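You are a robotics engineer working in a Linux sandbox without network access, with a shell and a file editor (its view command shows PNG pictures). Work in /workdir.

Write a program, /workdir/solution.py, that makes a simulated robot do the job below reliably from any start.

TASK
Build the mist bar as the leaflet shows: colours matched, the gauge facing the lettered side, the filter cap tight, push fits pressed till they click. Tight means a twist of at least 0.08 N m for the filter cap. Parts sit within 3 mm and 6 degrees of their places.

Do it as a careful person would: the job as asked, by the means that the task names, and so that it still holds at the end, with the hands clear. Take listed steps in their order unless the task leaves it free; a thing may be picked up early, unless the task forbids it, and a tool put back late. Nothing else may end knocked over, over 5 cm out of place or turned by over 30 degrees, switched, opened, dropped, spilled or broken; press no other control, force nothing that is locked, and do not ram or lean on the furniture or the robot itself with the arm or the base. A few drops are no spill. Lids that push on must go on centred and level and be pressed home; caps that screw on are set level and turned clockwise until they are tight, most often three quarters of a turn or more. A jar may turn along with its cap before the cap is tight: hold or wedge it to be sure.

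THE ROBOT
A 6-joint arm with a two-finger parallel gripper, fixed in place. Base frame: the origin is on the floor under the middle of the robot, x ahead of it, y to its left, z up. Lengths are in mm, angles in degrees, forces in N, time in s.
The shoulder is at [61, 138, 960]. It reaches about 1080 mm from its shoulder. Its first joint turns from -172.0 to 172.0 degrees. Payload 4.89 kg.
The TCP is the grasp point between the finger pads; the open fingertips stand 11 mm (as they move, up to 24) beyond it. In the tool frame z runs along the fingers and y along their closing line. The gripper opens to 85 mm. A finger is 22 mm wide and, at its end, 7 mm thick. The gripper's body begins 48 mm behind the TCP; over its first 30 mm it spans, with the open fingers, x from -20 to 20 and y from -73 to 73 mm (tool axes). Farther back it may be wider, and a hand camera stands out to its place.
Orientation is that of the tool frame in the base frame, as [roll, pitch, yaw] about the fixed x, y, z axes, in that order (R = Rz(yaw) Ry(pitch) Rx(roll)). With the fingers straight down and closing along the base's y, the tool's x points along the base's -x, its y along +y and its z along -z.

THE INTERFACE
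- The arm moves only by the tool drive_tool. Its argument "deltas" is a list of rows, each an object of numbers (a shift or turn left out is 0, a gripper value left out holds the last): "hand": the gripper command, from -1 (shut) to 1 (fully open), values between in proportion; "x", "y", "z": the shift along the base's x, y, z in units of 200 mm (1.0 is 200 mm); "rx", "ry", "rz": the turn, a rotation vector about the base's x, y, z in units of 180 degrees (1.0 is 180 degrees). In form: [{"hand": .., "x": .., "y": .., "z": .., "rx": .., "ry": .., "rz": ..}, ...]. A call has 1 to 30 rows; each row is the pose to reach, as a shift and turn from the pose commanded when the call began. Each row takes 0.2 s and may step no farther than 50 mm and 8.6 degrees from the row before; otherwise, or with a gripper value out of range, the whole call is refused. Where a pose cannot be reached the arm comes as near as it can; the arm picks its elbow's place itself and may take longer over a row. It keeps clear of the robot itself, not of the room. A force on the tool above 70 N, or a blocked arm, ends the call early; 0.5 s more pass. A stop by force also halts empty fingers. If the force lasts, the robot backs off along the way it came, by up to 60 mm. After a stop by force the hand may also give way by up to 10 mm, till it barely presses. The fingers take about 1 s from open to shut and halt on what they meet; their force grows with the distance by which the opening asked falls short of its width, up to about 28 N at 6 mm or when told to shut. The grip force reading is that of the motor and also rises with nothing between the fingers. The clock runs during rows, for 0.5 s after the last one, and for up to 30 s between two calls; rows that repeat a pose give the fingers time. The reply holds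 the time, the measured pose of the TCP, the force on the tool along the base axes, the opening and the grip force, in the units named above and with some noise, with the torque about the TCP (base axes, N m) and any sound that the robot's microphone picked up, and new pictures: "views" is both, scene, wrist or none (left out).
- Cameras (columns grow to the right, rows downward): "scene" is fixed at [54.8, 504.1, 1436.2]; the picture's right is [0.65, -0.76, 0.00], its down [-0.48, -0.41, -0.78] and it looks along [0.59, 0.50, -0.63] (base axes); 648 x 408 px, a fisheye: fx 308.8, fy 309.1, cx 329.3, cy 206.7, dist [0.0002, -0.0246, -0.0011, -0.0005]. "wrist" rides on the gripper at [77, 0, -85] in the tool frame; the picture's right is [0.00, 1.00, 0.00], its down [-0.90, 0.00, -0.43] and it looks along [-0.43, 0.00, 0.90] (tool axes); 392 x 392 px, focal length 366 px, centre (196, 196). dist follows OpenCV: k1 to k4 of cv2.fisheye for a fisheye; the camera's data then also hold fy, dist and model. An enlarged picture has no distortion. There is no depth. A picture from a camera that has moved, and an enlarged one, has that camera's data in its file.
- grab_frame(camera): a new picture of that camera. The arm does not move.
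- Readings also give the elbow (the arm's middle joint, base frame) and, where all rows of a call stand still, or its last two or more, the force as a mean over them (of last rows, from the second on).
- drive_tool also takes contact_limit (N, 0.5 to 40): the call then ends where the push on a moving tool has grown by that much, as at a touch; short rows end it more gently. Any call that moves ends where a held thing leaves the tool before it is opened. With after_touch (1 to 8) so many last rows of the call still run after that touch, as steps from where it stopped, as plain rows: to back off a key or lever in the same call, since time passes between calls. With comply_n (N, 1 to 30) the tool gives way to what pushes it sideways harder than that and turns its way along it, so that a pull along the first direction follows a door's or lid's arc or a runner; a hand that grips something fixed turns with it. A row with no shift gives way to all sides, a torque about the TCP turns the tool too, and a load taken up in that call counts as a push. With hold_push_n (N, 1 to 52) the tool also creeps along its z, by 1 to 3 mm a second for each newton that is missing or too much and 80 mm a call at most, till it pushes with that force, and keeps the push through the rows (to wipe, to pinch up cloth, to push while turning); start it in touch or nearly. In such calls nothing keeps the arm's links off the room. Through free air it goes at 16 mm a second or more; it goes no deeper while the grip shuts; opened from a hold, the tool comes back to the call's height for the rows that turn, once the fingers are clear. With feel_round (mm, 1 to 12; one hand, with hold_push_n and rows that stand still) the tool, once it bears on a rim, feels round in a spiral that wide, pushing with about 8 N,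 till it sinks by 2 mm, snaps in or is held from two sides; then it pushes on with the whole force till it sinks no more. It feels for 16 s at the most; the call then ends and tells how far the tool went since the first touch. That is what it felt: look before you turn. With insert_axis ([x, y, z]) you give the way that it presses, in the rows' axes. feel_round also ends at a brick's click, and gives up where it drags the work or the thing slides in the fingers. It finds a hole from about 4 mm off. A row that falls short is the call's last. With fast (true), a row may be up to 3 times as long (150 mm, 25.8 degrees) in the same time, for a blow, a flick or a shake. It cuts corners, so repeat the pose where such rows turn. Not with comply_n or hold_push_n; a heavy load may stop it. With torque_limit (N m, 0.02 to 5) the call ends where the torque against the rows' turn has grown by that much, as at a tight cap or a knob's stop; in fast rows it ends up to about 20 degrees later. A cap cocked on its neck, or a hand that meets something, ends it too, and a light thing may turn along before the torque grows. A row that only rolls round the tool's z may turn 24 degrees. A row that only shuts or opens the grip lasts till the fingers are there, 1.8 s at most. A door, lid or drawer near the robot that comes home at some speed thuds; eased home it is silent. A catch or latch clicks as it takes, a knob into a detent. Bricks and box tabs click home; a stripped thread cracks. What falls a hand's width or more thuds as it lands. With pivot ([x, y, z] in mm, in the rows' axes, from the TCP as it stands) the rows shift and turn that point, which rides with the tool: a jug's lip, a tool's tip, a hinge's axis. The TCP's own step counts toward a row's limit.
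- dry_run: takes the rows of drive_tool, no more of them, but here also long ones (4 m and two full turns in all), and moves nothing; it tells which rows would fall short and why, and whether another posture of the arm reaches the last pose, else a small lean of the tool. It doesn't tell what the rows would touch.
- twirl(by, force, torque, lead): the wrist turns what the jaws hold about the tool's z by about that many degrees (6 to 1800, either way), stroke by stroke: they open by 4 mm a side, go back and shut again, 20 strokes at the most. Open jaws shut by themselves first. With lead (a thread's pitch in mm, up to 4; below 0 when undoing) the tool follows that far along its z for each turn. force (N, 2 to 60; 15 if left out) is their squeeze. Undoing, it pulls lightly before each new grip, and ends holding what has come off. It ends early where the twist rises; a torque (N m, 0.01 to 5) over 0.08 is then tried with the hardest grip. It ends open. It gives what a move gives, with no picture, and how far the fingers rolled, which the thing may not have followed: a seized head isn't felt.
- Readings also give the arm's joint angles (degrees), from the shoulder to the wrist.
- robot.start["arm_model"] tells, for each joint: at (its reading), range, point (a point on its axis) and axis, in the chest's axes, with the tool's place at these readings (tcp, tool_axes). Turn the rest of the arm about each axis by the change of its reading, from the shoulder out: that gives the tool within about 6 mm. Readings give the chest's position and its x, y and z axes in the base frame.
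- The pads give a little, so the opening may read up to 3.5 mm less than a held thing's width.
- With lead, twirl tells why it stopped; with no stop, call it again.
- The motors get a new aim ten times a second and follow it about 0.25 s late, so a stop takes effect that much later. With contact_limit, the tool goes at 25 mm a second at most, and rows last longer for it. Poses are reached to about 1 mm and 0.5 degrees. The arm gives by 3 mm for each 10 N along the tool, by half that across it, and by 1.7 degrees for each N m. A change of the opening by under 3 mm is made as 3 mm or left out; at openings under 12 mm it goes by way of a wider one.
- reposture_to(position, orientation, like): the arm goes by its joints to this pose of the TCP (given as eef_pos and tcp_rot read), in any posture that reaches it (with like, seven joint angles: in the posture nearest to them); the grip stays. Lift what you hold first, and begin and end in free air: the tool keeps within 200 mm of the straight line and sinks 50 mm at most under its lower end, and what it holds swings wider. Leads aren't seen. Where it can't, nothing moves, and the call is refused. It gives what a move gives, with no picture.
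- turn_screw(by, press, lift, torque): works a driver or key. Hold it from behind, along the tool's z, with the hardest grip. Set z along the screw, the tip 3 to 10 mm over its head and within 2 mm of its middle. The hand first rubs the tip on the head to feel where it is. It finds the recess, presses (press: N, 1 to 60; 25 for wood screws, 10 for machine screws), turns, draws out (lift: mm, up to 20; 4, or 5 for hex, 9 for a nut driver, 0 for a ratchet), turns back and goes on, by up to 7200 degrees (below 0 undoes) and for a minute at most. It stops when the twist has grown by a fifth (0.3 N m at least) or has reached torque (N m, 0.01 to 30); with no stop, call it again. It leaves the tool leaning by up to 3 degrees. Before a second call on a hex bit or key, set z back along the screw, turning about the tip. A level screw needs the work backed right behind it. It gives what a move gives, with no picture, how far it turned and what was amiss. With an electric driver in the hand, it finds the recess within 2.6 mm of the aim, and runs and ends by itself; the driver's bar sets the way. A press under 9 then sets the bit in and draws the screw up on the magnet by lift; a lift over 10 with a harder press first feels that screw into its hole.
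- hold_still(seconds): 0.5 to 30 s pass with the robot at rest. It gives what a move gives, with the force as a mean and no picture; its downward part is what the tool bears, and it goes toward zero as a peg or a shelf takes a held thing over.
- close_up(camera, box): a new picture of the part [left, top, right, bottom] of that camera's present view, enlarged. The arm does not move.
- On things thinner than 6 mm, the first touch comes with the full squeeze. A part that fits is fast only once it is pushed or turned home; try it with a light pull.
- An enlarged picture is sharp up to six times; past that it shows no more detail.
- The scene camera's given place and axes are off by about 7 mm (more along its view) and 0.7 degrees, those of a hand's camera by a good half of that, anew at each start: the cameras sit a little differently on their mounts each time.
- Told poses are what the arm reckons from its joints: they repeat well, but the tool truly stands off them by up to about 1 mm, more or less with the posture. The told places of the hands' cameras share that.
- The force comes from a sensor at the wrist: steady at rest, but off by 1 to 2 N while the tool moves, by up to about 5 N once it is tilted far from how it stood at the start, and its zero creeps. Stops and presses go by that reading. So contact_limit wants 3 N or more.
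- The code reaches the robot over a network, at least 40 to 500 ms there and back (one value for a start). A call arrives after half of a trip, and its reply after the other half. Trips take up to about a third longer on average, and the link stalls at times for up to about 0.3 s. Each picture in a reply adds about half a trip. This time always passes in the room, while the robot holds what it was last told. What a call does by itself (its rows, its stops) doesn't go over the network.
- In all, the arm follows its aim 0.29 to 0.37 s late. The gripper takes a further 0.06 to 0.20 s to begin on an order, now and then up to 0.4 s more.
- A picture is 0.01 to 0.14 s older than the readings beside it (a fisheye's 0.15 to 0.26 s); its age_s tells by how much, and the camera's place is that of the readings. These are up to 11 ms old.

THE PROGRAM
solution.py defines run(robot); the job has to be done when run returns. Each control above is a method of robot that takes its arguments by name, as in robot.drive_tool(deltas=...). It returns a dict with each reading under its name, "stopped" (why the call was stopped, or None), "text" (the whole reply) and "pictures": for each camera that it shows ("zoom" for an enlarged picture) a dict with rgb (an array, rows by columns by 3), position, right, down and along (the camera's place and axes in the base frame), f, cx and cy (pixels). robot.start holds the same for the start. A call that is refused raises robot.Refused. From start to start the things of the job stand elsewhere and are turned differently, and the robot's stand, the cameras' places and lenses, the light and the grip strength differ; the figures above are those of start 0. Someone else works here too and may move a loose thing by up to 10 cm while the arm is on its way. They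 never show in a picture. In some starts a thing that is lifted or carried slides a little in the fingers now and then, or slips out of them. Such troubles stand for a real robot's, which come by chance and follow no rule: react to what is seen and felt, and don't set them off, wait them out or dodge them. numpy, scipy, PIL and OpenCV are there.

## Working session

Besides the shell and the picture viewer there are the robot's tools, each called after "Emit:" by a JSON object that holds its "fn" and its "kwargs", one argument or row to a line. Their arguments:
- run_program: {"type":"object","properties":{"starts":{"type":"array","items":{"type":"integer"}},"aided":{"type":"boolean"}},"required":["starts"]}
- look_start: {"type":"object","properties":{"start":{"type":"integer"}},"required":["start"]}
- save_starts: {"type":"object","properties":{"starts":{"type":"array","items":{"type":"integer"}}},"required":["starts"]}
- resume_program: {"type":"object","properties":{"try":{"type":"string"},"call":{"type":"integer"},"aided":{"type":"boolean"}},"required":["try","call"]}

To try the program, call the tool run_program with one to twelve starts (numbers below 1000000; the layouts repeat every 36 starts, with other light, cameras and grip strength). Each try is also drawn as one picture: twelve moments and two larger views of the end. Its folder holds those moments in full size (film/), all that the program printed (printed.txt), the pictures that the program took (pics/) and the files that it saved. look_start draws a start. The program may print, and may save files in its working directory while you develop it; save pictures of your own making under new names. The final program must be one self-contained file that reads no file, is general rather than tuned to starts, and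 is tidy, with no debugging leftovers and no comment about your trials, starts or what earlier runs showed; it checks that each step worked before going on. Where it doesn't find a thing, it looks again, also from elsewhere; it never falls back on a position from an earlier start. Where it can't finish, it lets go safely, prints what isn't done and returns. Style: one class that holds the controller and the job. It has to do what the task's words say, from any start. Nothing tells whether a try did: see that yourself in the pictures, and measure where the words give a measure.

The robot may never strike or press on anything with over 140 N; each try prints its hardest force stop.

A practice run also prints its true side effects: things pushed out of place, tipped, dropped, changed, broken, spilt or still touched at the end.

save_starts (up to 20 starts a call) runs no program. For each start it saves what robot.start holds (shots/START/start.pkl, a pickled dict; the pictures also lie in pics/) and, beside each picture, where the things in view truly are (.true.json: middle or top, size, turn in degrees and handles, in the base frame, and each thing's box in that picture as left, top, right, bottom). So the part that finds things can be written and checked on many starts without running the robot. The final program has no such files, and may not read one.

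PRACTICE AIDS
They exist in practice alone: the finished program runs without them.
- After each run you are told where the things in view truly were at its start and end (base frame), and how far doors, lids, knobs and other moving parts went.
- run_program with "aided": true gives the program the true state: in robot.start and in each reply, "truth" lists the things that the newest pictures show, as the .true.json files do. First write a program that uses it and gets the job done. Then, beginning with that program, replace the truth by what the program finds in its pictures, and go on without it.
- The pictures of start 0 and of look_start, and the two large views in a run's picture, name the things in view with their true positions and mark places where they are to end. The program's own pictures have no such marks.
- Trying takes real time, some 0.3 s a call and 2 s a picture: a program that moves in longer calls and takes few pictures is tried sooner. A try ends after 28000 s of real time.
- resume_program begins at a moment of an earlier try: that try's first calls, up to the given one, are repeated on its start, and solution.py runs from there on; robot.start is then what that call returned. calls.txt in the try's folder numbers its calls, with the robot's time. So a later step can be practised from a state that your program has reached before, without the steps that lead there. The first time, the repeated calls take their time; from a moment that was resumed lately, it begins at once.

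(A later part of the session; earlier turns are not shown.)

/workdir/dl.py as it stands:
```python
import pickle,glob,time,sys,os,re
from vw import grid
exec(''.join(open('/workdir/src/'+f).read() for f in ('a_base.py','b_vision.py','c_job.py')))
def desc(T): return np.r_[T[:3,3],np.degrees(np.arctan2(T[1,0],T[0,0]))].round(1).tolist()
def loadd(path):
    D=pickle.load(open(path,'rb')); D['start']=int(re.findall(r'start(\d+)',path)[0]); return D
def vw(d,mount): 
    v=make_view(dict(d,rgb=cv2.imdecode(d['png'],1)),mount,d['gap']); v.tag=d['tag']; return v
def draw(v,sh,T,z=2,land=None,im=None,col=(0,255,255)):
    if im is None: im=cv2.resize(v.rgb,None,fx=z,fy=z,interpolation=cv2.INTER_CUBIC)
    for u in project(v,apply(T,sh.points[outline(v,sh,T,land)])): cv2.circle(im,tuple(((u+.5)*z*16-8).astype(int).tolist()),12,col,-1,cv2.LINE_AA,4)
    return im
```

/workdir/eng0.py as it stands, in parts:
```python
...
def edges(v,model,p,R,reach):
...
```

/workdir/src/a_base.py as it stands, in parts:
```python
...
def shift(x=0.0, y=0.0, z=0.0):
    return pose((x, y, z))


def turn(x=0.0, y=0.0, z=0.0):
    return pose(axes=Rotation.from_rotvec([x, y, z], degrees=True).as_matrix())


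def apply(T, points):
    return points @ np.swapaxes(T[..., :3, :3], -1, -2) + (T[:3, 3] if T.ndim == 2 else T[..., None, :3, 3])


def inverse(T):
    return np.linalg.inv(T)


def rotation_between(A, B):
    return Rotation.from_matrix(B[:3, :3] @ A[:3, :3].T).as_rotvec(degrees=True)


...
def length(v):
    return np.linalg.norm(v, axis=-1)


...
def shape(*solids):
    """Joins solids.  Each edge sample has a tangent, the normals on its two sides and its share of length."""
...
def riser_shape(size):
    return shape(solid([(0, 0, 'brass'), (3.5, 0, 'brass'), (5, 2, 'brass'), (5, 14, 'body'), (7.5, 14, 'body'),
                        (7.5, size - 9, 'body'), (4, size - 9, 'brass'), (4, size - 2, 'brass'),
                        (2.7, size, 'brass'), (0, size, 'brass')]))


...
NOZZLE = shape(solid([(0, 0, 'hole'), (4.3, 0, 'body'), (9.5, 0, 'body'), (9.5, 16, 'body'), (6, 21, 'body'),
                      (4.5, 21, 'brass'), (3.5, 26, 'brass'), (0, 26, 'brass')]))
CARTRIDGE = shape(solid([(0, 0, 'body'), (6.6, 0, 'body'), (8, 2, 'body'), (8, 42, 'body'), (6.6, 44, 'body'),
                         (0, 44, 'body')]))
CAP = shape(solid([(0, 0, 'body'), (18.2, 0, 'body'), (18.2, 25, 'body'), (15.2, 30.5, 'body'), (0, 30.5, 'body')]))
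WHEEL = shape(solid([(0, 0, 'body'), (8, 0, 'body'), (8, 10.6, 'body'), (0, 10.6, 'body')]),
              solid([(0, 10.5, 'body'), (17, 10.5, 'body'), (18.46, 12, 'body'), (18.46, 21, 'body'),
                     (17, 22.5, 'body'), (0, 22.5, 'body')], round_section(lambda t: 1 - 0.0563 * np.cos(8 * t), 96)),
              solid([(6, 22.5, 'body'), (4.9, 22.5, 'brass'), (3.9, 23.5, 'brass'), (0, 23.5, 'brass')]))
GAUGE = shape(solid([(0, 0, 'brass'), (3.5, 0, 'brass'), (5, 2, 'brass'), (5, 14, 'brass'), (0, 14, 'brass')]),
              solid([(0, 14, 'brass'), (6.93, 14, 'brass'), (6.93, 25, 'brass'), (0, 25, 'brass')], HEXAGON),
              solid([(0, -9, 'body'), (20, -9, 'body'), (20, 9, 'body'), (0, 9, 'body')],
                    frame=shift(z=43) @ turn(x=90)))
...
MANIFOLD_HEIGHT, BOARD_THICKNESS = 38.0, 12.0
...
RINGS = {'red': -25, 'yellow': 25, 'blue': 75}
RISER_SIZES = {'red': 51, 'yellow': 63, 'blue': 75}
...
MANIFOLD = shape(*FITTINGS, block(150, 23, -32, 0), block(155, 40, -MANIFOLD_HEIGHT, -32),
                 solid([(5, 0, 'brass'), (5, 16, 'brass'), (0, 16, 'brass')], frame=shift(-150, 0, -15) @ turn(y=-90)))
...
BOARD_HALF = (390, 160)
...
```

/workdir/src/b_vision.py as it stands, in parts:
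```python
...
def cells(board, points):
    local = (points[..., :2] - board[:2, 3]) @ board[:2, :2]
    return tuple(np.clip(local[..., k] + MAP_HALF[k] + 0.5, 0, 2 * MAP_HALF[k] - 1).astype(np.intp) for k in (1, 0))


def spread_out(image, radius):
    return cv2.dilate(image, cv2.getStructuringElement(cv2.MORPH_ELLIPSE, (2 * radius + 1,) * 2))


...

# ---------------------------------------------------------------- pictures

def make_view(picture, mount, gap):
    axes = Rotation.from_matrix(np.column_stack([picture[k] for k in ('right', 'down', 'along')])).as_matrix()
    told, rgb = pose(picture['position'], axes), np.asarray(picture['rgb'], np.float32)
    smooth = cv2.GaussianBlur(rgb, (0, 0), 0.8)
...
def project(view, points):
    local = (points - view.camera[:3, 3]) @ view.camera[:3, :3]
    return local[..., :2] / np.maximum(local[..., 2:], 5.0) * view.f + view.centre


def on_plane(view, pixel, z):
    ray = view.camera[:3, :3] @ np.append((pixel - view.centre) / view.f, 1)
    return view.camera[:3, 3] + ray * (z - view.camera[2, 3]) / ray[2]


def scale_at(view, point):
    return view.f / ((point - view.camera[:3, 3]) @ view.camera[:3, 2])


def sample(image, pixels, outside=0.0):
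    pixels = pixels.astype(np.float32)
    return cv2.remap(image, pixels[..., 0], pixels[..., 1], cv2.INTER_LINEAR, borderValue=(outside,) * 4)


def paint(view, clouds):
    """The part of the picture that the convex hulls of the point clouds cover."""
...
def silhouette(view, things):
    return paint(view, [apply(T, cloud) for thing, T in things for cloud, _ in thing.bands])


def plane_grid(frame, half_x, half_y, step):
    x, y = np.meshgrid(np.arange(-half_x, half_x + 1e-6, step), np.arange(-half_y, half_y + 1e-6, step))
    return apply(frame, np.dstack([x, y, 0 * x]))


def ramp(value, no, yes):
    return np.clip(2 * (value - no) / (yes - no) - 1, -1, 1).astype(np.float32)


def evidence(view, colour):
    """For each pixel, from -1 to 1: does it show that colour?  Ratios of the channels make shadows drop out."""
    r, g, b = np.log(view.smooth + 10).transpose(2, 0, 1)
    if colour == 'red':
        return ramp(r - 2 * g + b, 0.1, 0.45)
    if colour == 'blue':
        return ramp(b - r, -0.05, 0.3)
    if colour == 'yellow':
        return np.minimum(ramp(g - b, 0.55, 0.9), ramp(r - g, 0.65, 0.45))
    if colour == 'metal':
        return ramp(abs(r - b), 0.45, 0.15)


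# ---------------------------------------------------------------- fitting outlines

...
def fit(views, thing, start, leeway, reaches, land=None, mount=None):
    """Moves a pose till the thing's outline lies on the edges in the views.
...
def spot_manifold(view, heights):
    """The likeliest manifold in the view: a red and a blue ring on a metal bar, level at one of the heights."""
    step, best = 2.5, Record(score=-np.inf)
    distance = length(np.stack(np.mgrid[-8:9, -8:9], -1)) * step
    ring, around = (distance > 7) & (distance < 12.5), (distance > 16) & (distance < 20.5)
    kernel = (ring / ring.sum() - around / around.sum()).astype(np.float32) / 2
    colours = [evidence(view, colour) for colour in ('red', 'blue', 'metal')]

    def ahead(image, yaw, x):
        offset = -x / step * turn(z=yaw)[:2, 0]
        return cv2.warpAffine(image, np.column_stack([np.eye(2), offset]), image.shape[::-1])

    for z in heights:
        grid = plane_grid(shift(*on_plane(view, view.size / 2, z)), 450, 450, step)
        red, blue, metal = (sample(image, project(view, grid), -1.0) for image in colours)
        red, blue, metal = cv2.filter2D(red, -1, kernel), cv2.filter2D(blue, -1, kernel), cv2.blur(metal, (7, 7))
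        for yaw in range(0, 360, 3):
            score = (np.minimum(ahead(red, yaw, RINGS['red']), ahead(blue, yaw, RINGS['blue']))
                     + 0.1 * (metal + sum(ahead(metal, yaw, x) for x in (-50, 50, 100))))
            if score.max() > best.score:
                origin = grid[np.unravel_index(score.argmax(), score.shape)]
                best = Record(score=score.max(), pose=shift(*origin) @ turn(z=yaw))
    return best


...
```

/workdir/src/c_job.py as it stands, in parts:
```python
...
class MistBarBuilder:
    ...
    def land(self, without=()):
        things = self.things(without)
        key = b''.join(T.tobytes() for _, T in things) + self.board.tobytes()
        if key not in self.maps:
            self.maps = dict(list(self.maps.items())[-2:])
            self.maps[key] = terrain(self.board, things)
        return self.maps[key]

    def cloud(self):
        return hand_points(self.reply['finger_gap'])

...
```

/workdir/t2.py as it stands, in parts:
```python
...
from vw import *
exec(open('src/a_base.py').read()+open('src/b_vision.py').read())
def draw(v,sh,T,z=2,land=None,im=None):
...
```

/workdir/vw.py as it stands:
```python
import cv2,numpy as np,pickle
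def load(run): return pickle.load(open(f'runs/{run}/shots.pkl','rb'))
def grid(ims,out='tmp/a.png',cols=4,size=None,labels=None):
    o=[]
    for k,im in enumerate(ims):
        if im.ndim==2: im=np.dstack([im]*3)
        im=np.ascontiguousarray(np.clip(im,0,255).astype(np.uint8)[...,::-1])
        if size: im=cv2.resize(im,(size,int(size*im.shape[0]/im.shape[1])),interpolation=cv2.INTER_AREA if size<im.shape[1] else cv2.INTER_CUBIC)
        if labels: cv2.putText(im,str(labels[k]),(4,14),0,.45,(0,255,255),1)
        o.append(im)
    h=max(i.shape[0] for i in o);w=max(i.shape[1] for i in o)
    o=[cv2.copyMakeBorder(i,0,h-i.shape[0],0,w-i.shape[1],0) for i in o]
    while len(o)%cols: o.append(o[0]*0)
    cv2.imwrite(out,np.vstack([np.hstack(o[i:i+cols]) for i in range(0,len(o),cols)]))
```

View /workdir/tmp/a.png

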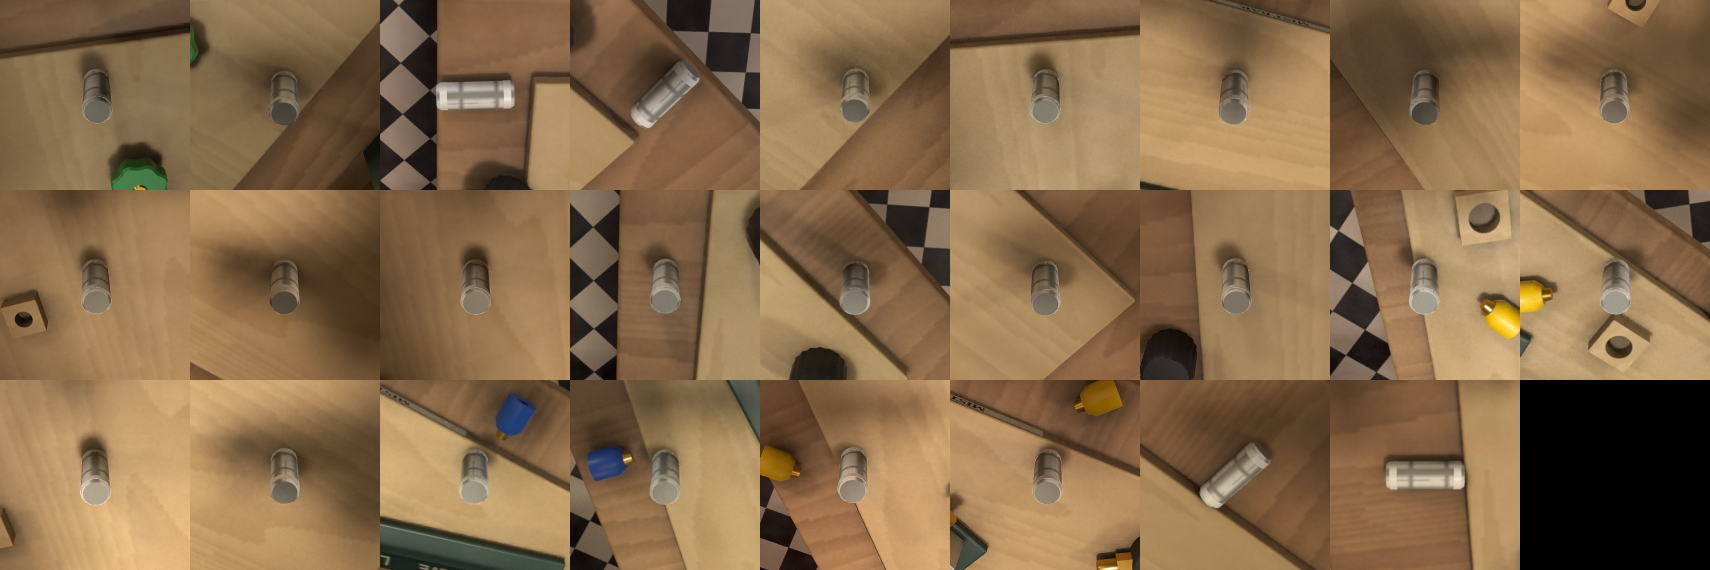

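```bash
cd /workdir && python3 - <<'E'
s=open('src/b_vision.py').read()
a=s.index("def evidence("); b=s.index("# ---------------------------------------------------------------- fitting outlines")
s=s[:a]+'''def hues(view):
    """Red over green and green over blue, as logarithms: shadows drop out of them."""
    r, g, b = np.log(view.smooth + 10).transpose(2, 0, 1)
    return np.dstack([r - g, g - b])


def evidence(view, colour, wood=BOARD_HUES):
    """For each pixel, from -1 to 1: does it show that colour?  The board's hues set the white balance."""
    rg, gb = (hues(view) - wood + BOARD_HUES).transpose(2, 0, 1)
    signs = {'red': [(rg - gb, 0.1, 0.45)],
             'blue': [(rg + gb, -0.05, -0.35)],
             'green': [(rg, -0.02, -0.25), (gb, -0.1, 0.05)],
             'yellow': [(gb, 0.45, 0.75), (rg, 0.65, 0.45)],
             'brass': [(gb, 0.38, 0.6), (rg, 0.7, 0.5)],
             'wood': [(rg + gb, 0.38, 0.48), (rg, 0.55, 0.45), (gb, 0.6, 0.5), (rg, 0.05, 0.12)],
             'grey': [(rg + gb, 0.48, 0.3), (rg + gb, -0.25, -0.1), (rg, -0.15, -0.05), (view.smooth[..., 0], 254, 244)]}
    return np.min([ramp(*sign) for sign in signs[colour]], 0)


'''+s[b:]
s=s.replace("# ---------------------------------------------------------------- pictures\n","# ---------------------------------------------------------------- pictures\n\nBOARD_HUES = np.array([0.2, 0.33])\n\n")
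s=s.replace("for colour in ('red', 'blue', 'metal')]","for colour in ('red', 'blue')] + [ramp(abs(hues(view).sum(2)), 0.45, 0.15)]")
s+='''

def board_hues(views, board):
    grid = plane_grid(board, *BOARD_HALF, 5)
    seen = np.concatenate([sample(np.where((view.fingers | (view.smooth[..., 0] > 245))[..., None], np.nan, hues(view)),
                                  project(view, grid), np.nan).reshape(-1, 2) for view in views])
    return np.nanmedian(seen, 0)


def agreement(views, images, grid):
    """The mean of the images at the points of the grid, over the views that show them."""
    values = np.array([sample(image, project(view, grid), np.nan) for view, image in zip(views, images)])
    return np.nansum(values, 0) / (np.isfinite(values).sum(0) + 0.3)


def bench_outline(views, board, wood):
    """The corners of the wooden top round the board."""
    grid = plane_grid(board @ shift(z=-BOARD_THICKNESS), BOARD_HALF[0] + 130, BOARD_HALF[1] + 130, 3)
    images = [np.where(view.fingers, np.nan, evidence(view, 'wood', wood)) for view in views]
    top = (agreement(views, images, grid) > 0.3) | (abs(apply(inverse(board), grid)[..., :2]) < BOARD_HALF).all(2)
    labels = cv2.connectedComponents(cv2.morphologyEx(top.astype(np.uint8), cv2.MORPH_OPEN, np.ones((3, 3))))[1]
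    rows, columns = np.nonzero(labels == labels[len(labels) // 2, labels.shape[1] // 2])
    hull = cv2.convexHull(np.column_stack([columns, rows]).astype(np.int32))[:, 0]
    return grid[hull[:, 1], hull[:, 0]]


def unexplained(view, bench, things):
    """Where the view shows the bench top, clear of the fingers and of the things that are known."""
    rim = np.concatenate([np.linspace(a, b, 12) for a, b in zip(bench.corners, np.roll(bench.corners, 1, 0))])
    rim = rim[(rim - view.camera[:3, 3]) @ view.camera[:3, 2] > 40]
    taken = spread_out(silhouette(view, things) | view.fingers, int(2.5 * scale_at(view, bench.corners.mean(0))) % 12 + 2)
    return (paint(view, [rim]) > 0) & (taken == 0)


def find_blobs(views, bench, things, colours):
    """Places on the bench where the views agree on a colour that the known things don't account for."""
    masks, blobs = [unexplained(view, bench, things) for view in views], []
    grids = [plane_grid(bench.board @ shift(z=z), BOARD_HALF[0] + 130, BOARD_HALF[1] + 130, 2) for z in (-4, 8, 20)]
    for colour in colours:
        images = [np.where(mask, evidence(view, colour, bench.wood), np.nan) for view, mask in zip(views, masks)]
        scores = np.array([cv2.GaussianBlur(agreement(views, images, grid), (0, 0), 2) for grid in grids])
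        best = scores.max(0)
        for row, column in np.argwhere((best == spread_out(best, 8)) & (best > 0.15)):
            blobs.append(Record(colour=colour, score=best[row, column],
                                point=grids[scores[:, row, column].argmax()][row, column]))
    return sorted(blobs, key=lambda blob: -blob.score)


def coarse(view, images, point):
    """The view and its images at about 1.3 pixels to the mm."""
    size = np.maximum(view.size * min(1.3 / scale_at(view, point), 1), 32).astype(int)
    ratio = size[0] / view.size[0]
    small = Record(camera=view.camera, f=view.f * ratio, centre=(view.centre + 0.5) * ratio - 0.5, size=size)
    return small, [cv2.resize(image, tuple(size), interpolation=cv2.INTER_AREA) for image in images]


def stencils(view, thing, T):
    body, brass = (paint(view, [apply(T, cloud[::3]) for cloud, material in thing.bands if material == wanted])
                   for wanted in ('body', 'brass'))
    return body.astype(np.float32), (brass > body).astype(np.float32)


def recognise(views, part, point, bench, land, things):
    """The pose near the point in which the part best explains the views: by its colours, then by its edges."""
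    thing, shots = part.shape, []
    for view in views:
        mask = unexplained(view, bench, things)
        shots.append(coarse(view, [mask * evidence(view, c, bench.wood) for c in (part.colour, 'brass')], point))
    levels = bench.board[2, 3] + np.arange(-6, 72, 2.5)
    grid = np.concatenate([plane_grid(shift(*point[:2], z), 27, 27, 1.5) for z in levels])
    pixels, support = [project(small, grid) for small, _ in shots], land.wide[cells(land.board, grid)]
    guesses = []
    for tilt, spin in product((0, 22, 45, 68, 80, 90, 102, 115, 135, 158, 180), part.looks):
        for bearing in np.linspace(0, 360, max(1, round(24 * np.sin(np.radians(tilt)))), endpoint=False):
            T = turn(z=bearing) @ turn(y=tilt) @ turn(z=spin) @ shift(*-thing.centre)
            score = 0
            for (small, images), at in zip(shots, pixels):
                middle = on_plane(small, small.size // 2, point[2])
                score = score + sum(sample(cv2.filter2D(image, -1, stencil, borderType=cv2.BORDER_CONSTANT), at)
                                    for image, stencil in zip(images, stencils(small, thing, shift(*middle) @ T)))
            low = grid[..., 2] + apply(T, thing.points)[:, 2].min()
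            score = np.where((low > bench.board[2, 3] - BOARD_THICKNESS - 3) & (low < support + 6), score, -np.inf)
            guesses.append((score.max(), shift(*grid.reshape(-1, 3)[score.argmax()]) @ T))
    starts = []
    for _, T in sorted(guesses, key=lambda guess: -guess[0]):
        if len(starts) < 4 and all(length(rotation_between(T, other)) > 20 for other in starts):
            starts.append(T)
    starts.append(starts[0] @ shift(*thing.centre) @ turn(y=180) @ shift(*-thing.centre))
    fits = [fit(views, thing, T @ turn(z=spin), (4, 4, 4, 15, 15, 15), (4, 4, 3, 2, 1.5, 1, 0.7), land)
            for T in starts for spin in part.phases]
    for found in fits:
        layers = [pair for small, images in shots for pair in zip(images, stencils(small, thing, found.pose))]
        found.gain = sum((image * stencil).sum() for image, stencil in layers)
        found.cover = found.gain / (1 + sum((abs(image) * stencil).sum() for image, stencil in layers))
        found.merit = found.gain * (0.2 + found.quality)
    return max(fits, key=lambda found: found.merit)
'''
open('src/b_vision.py','w').write(s)
s=open('src/a_base.py').read()
s+='''

# ---------------------------------------------------------------- the parts, in the leaflet's order

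def part(name, thing, colour, **traits):
    return Record(**{'name': name, 'shape': thing, 'colour': colour, 'looks': (0,), 'phases': (0,), **traits})


PARTS = [part('filter cartridge', CARTRIDGE, 'grey'), part('filter cap', CAP, 'grey'),
         part('valve wheel', WHEEL, 'green', phases=(0, 15, 30)),
         *[part(f'{c} riser', riser_shape(RISER_SIZES[c]), c) for c in RINGS],
         *[part(f'{c} nozzle', NOZZLE, c) for c in RINGS],
         part('gauge', GAUGE, 'grey', looks=(90, 0))]
'''
open('src/a_base.py','w').write(s)
E
cat > t4.py <<'E'
exec(open('/workdir/dl.py').read())
NAMES={'filter cartridge':['filter cartridge'],'filter cap':['filter cap'],'valve wheel':['valve wheel'],'pressure gauge':['gauge'],'riser pipe':['red riser','yellow riser','blue riser'],'mist nozzle':['red nozzle','yellow nozzle','blue nozzle']}
def setup(D):
    V=[vw(d,D['mount']) for d in D['shots'] if d['tag']=='sweep']
    wood=board_hues(V,D['board']); return V,Record(board=D['board'],wood=wood,corners=bench_outline(V,D['board'],wood))
if __name__=='__main__':
  ims=[]
  for path in sorted(glob.glob('runs/01[23]_*/data.pkl')):
    D=loadd(path); t0=time.time(); V,bench=setup(D)
    B=find_blobs(V,bench,[(MANIFOLD,D['manifold'])],['grey','green','red','yellow','blue'])
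    T=[t for t in D['truth'] if t['name'] in NAMES]
    o=[]
    for b in B:
        t=min(T,key=lambda t:length((b.point-t['centre'])[:2])); d=length((b.point-t['centre'])[:2])
        o.append('%s:%.2f%s'%(b.colour[:3],b.score,'/%d'%d if d<25 else '!%s'%apply(inverse(D['board']),b.point)[:2].round().astype(int)))
    print(D['start'],'%.1fs'%(time.time()-t0),*o)
    g=plane_grid(D['board']@shift(z=-12),560,320,2)[::-1]
    im=np.dstack([agreement(V,[np.where(v.fingers,np.nan,v.rgb[...,c]) for v in V],g) for c in range(3)]).astype(np.uint8).copy()
    f=lambda P:((apply(inverse(D['board']),P)[...,:2]*(1,-1)+(560,320))/2).astype(np.int32)
    cv2.polylines(im,[f(bench.corners)],True,(0,255,255))
    for b in B: cv2.circle(im,f(b.point).tolist(),int(12*b.score)+2,(255,0,255))
    ims.append(im)
  grid(ims[:9],cols=3)
E
python3 t4.py
```

```text
21 1.6s gre:0.93/9 gre:0.87/1 gre:0.87![-470  -96] blu:0.84/4 yel:0.84/1 red:0.82/1 gre:0.82![-456 -128] red:0.80/1 gre:0.74![-454 -224] gre:0.70![-456 -188] gre:0.70![-468  216] gre:0.70![-486  216] gre:0.69/0 gre:0.69![-500  -80] gre:0.67![-496 -188] gre:0.62/9 gre:0.61![ 148 -244] gre:0.56![-494  270] yel:0.53/3 yel:0.42/18 gre:0.38![  10 -244] gre:0.37![-492  238] gre:0.30![ 238 -246] gre:0.29![ -40 -246] gre:0.27![ 100 -246] gre:0.26![ 260 -244] gre:0.23![  42 -248] gre:0.21![470 206]
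108 1.1s gre:0.89/5 gre:0.89/7 yel:0.86/2 red:0.84/3 gre:0.84/2 gre:0.82![-494  -42] blu:0.81/4 red:0.81/2 gre:0.74![-504 -130] gre:0.73/3 yel:0.71/1 gre:0.66![440 210] gre:0.56![438 162] gre:0.29![-504  252] gre:0.25![ 424 -154] gre:0.24/19 blu:0.19/1 gre:0.17![432  64] yel:0.17/14
109 1.0s gre:0.93/11 gre:0.87/1 yel:0.82/3 red:0.80/4 blu:0.76/1 gre:0.75![-494   18] red:0.70/2 gre:0.58![-498 -108] gre:0.58![ 130 -212] gre:0.55![-490 -146] gre:0.53/10 gre:0.53/1 yel:0.49/3 gre:0.46![ 316 -226] gre:0.36![ 284 -222] gre:0.36![-480  -44] gre:0.24![ -10 -208] gre:0.22/3
111 1.0s gre:0.91/0 yel:0.88/1 gre:0.85/2 red:0.82/4 gre:0.82![228 276] gre:0.79![-470  -34] gre:0.79/6 red:0.77/1 gre:0.77![-484 -164] yel:0.76/1 blu:0.75/1 gre:0.68/0 yel:0.65/4 gre:0.65![ 144 -248] gre:0.62![  10 -238] gre:0.62![-494  -50] gre:0.59![ -44 -236] gre:0.52![-100 -232] blu:0.36/2 yel:0.29/16 gre:0.26![  78 -246] gre:0.25![ 202 -254] gre:0.24![476 136] gre:0.24![-452  270] gre:0.23![ 278 -260] gre:0.21![ 254 -256] gre:0.20![476 184] yel:0.18![-482  212]
113 1.0s gre:0.89/3 gre:0.87/12 yel:0.85/1 gre:0.84/6 red:0.83/3 blu:0.81/3 gre:0.81/15 red:0.78/3 gre:0.74/2 gre:0.63![-504  -48] yel:0.62/0 gre:0.53![418 150] gre:0.44![-512 -130] gre:0.40![412  26] blu:0.29/4
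116 1.0s gre:0.91/12 gre:0.91/2 red:0.86/3 yel:0.84/1 gre:0.83/6 red:0.82/1 blu:0.82/3 gre:0.82![-466  -72] gre:0.79![ 142 -224] gre:0.73![-474 -176] yel:0.70/0 gre:0.70/2 gre:0.69![-486 -140] yel:0.69/2 gre:0.64![-486  242] gre:0.54![ 338 -226] gre:0.39![  88 -226] gre:0.22![  44 -228] gre:0.21![ -10 -230] gre:0.20![-178 -230] gre:0.20![ 278 -224] gre:0.19![ 226 -224] gre:0.18![ -46 -228] yel:0.18/16 gre:0.17![-150 -232] gre:0.17![ -98 -232]
118 1.0s gre:0.91/11 gre:0.89/5 yel:0.88/3 red:0.84/5 gre:0.79/9 blu:0.79/2 red:0.77/1 gre:0.70/1 gre:0.66![-506 -122] gre:0.66![-506  -46] yel:0.65/0 gre:0.50![-504 -150] gre:0.44![424 -78] gre:0.38![-502  258] gre:0.30![428 -22] gre:0.30![426  14] gre:0.22![424 104] yel:0.17/0
122 1.0s gre:0.91/9 red:0.88/5 yel:0.88/2 gre:0.87/1 blu:0.83/2 gre:0.82/6 red:0.82/4 gre:0.73![-498 -128] gre:0.72![-496  -50] gre:0.70![-490 -164] gre:0.65/3 yel:0.32/1 yel:0.25/16 gre:0.25![ 150 -224] gre:0.20![ 334 -226] gre:0.19![446 146] yel:0.18![-486  250]
123 1.0s gre:0.93/1 gre:0.86/6 gre:0.83![-460  -52] red:0.82/2 red:0.82/3 blu:0.80/4 gre:0.80/10 yel:0.79/0 gre:0.76![-492  -28] gre:0.75![-484 -120] gre:0.74![-466 -156] gre:0.70/3 gre:0.61![ 146 -204] yel:0.52/2 gre:0.42![  16 -202] gre:0.37![ -42 -202] gre:0.33/2 gre:0.27![ 288 -208] gre:0.24![  94 -204] gre:0.23![-482  262] yel:0.18/13
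130 1.0s gre:0.91/10 gre:0.87/2 gre:0.86![-480  -48] yel:0.85/3 red:0.85/1 gre:0.81/7 blu:0.80/3 gre:0.80/0 red:0.80/3 gre:0.77![-472 -142] gre:0.62![ 146 -218] yel:0.51/2 gre:0.49![ 338 -220] gre:0.46![  16 -216] yel:0.38/18 gre:0.38![ 272 -220] gre:0.38![  86 -218] gre:0.37![ 302 -220] yel:0.35/1 blu:0.33/1 gre:0.33![ -36 -218] gre:0.30![ 220 -220]
132 1.1s gre:0.85/12 gre:0.85![-468  -60] red:0.83/2 gre:0.83/0 blu:0.82/2 yel:0.79/1 red:0.78/4 gre:0.77![-476 -136] gre:0.77/2 gre:0.75/1 yel:0.71/1 yel:0.34/2 gre:0.30![464 144] gre:0.17![ 460 -116] yel:0.15/13
138 1.3s gre:0.91/13 gre:0.91/2 red:0.87/3 yel:0.86/4 gre:0.85/2 gre:0.80![ 144 -220] yel:0.79/8 gre:0.78![-458  -72] red:0.77/3 blu:0.71/2 gre:0.64![   2 -218] gre:0.60![-464 -128] gre:0.60/5 gre:0.57![-478  -38] yel:0.51/1 gre:0.47![ -48 -218] gre:0.46![ 330 -228] gre:0.35![-470  202] yel:0.33/12 gre:0.26![  86 -220] gre:0.22![-466  226] gre:0.21![ 274 -228] gre:0.21![-100 -218] gre:0.18/1 gre:0.17![-462  260] gre:0.15![-452  238]
139 1.1s gre:0.88/3 blu:0.83/2 red:0.82/3 yel:0.82/2 gre:0.80/11 gre:0.78![-488  -86] red:0.78/4 gre:0.77/12 gre:0.76![-486 -116] gre:0.72![-482 -220] gre:0.70![-500 -192] gre:0.69/8 gre:0.66/12 gre:0.47![-494  240] yel:0.43/2 gre:0.40![ 450 -184] yel:0.27/9 yel:0.21/1
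```

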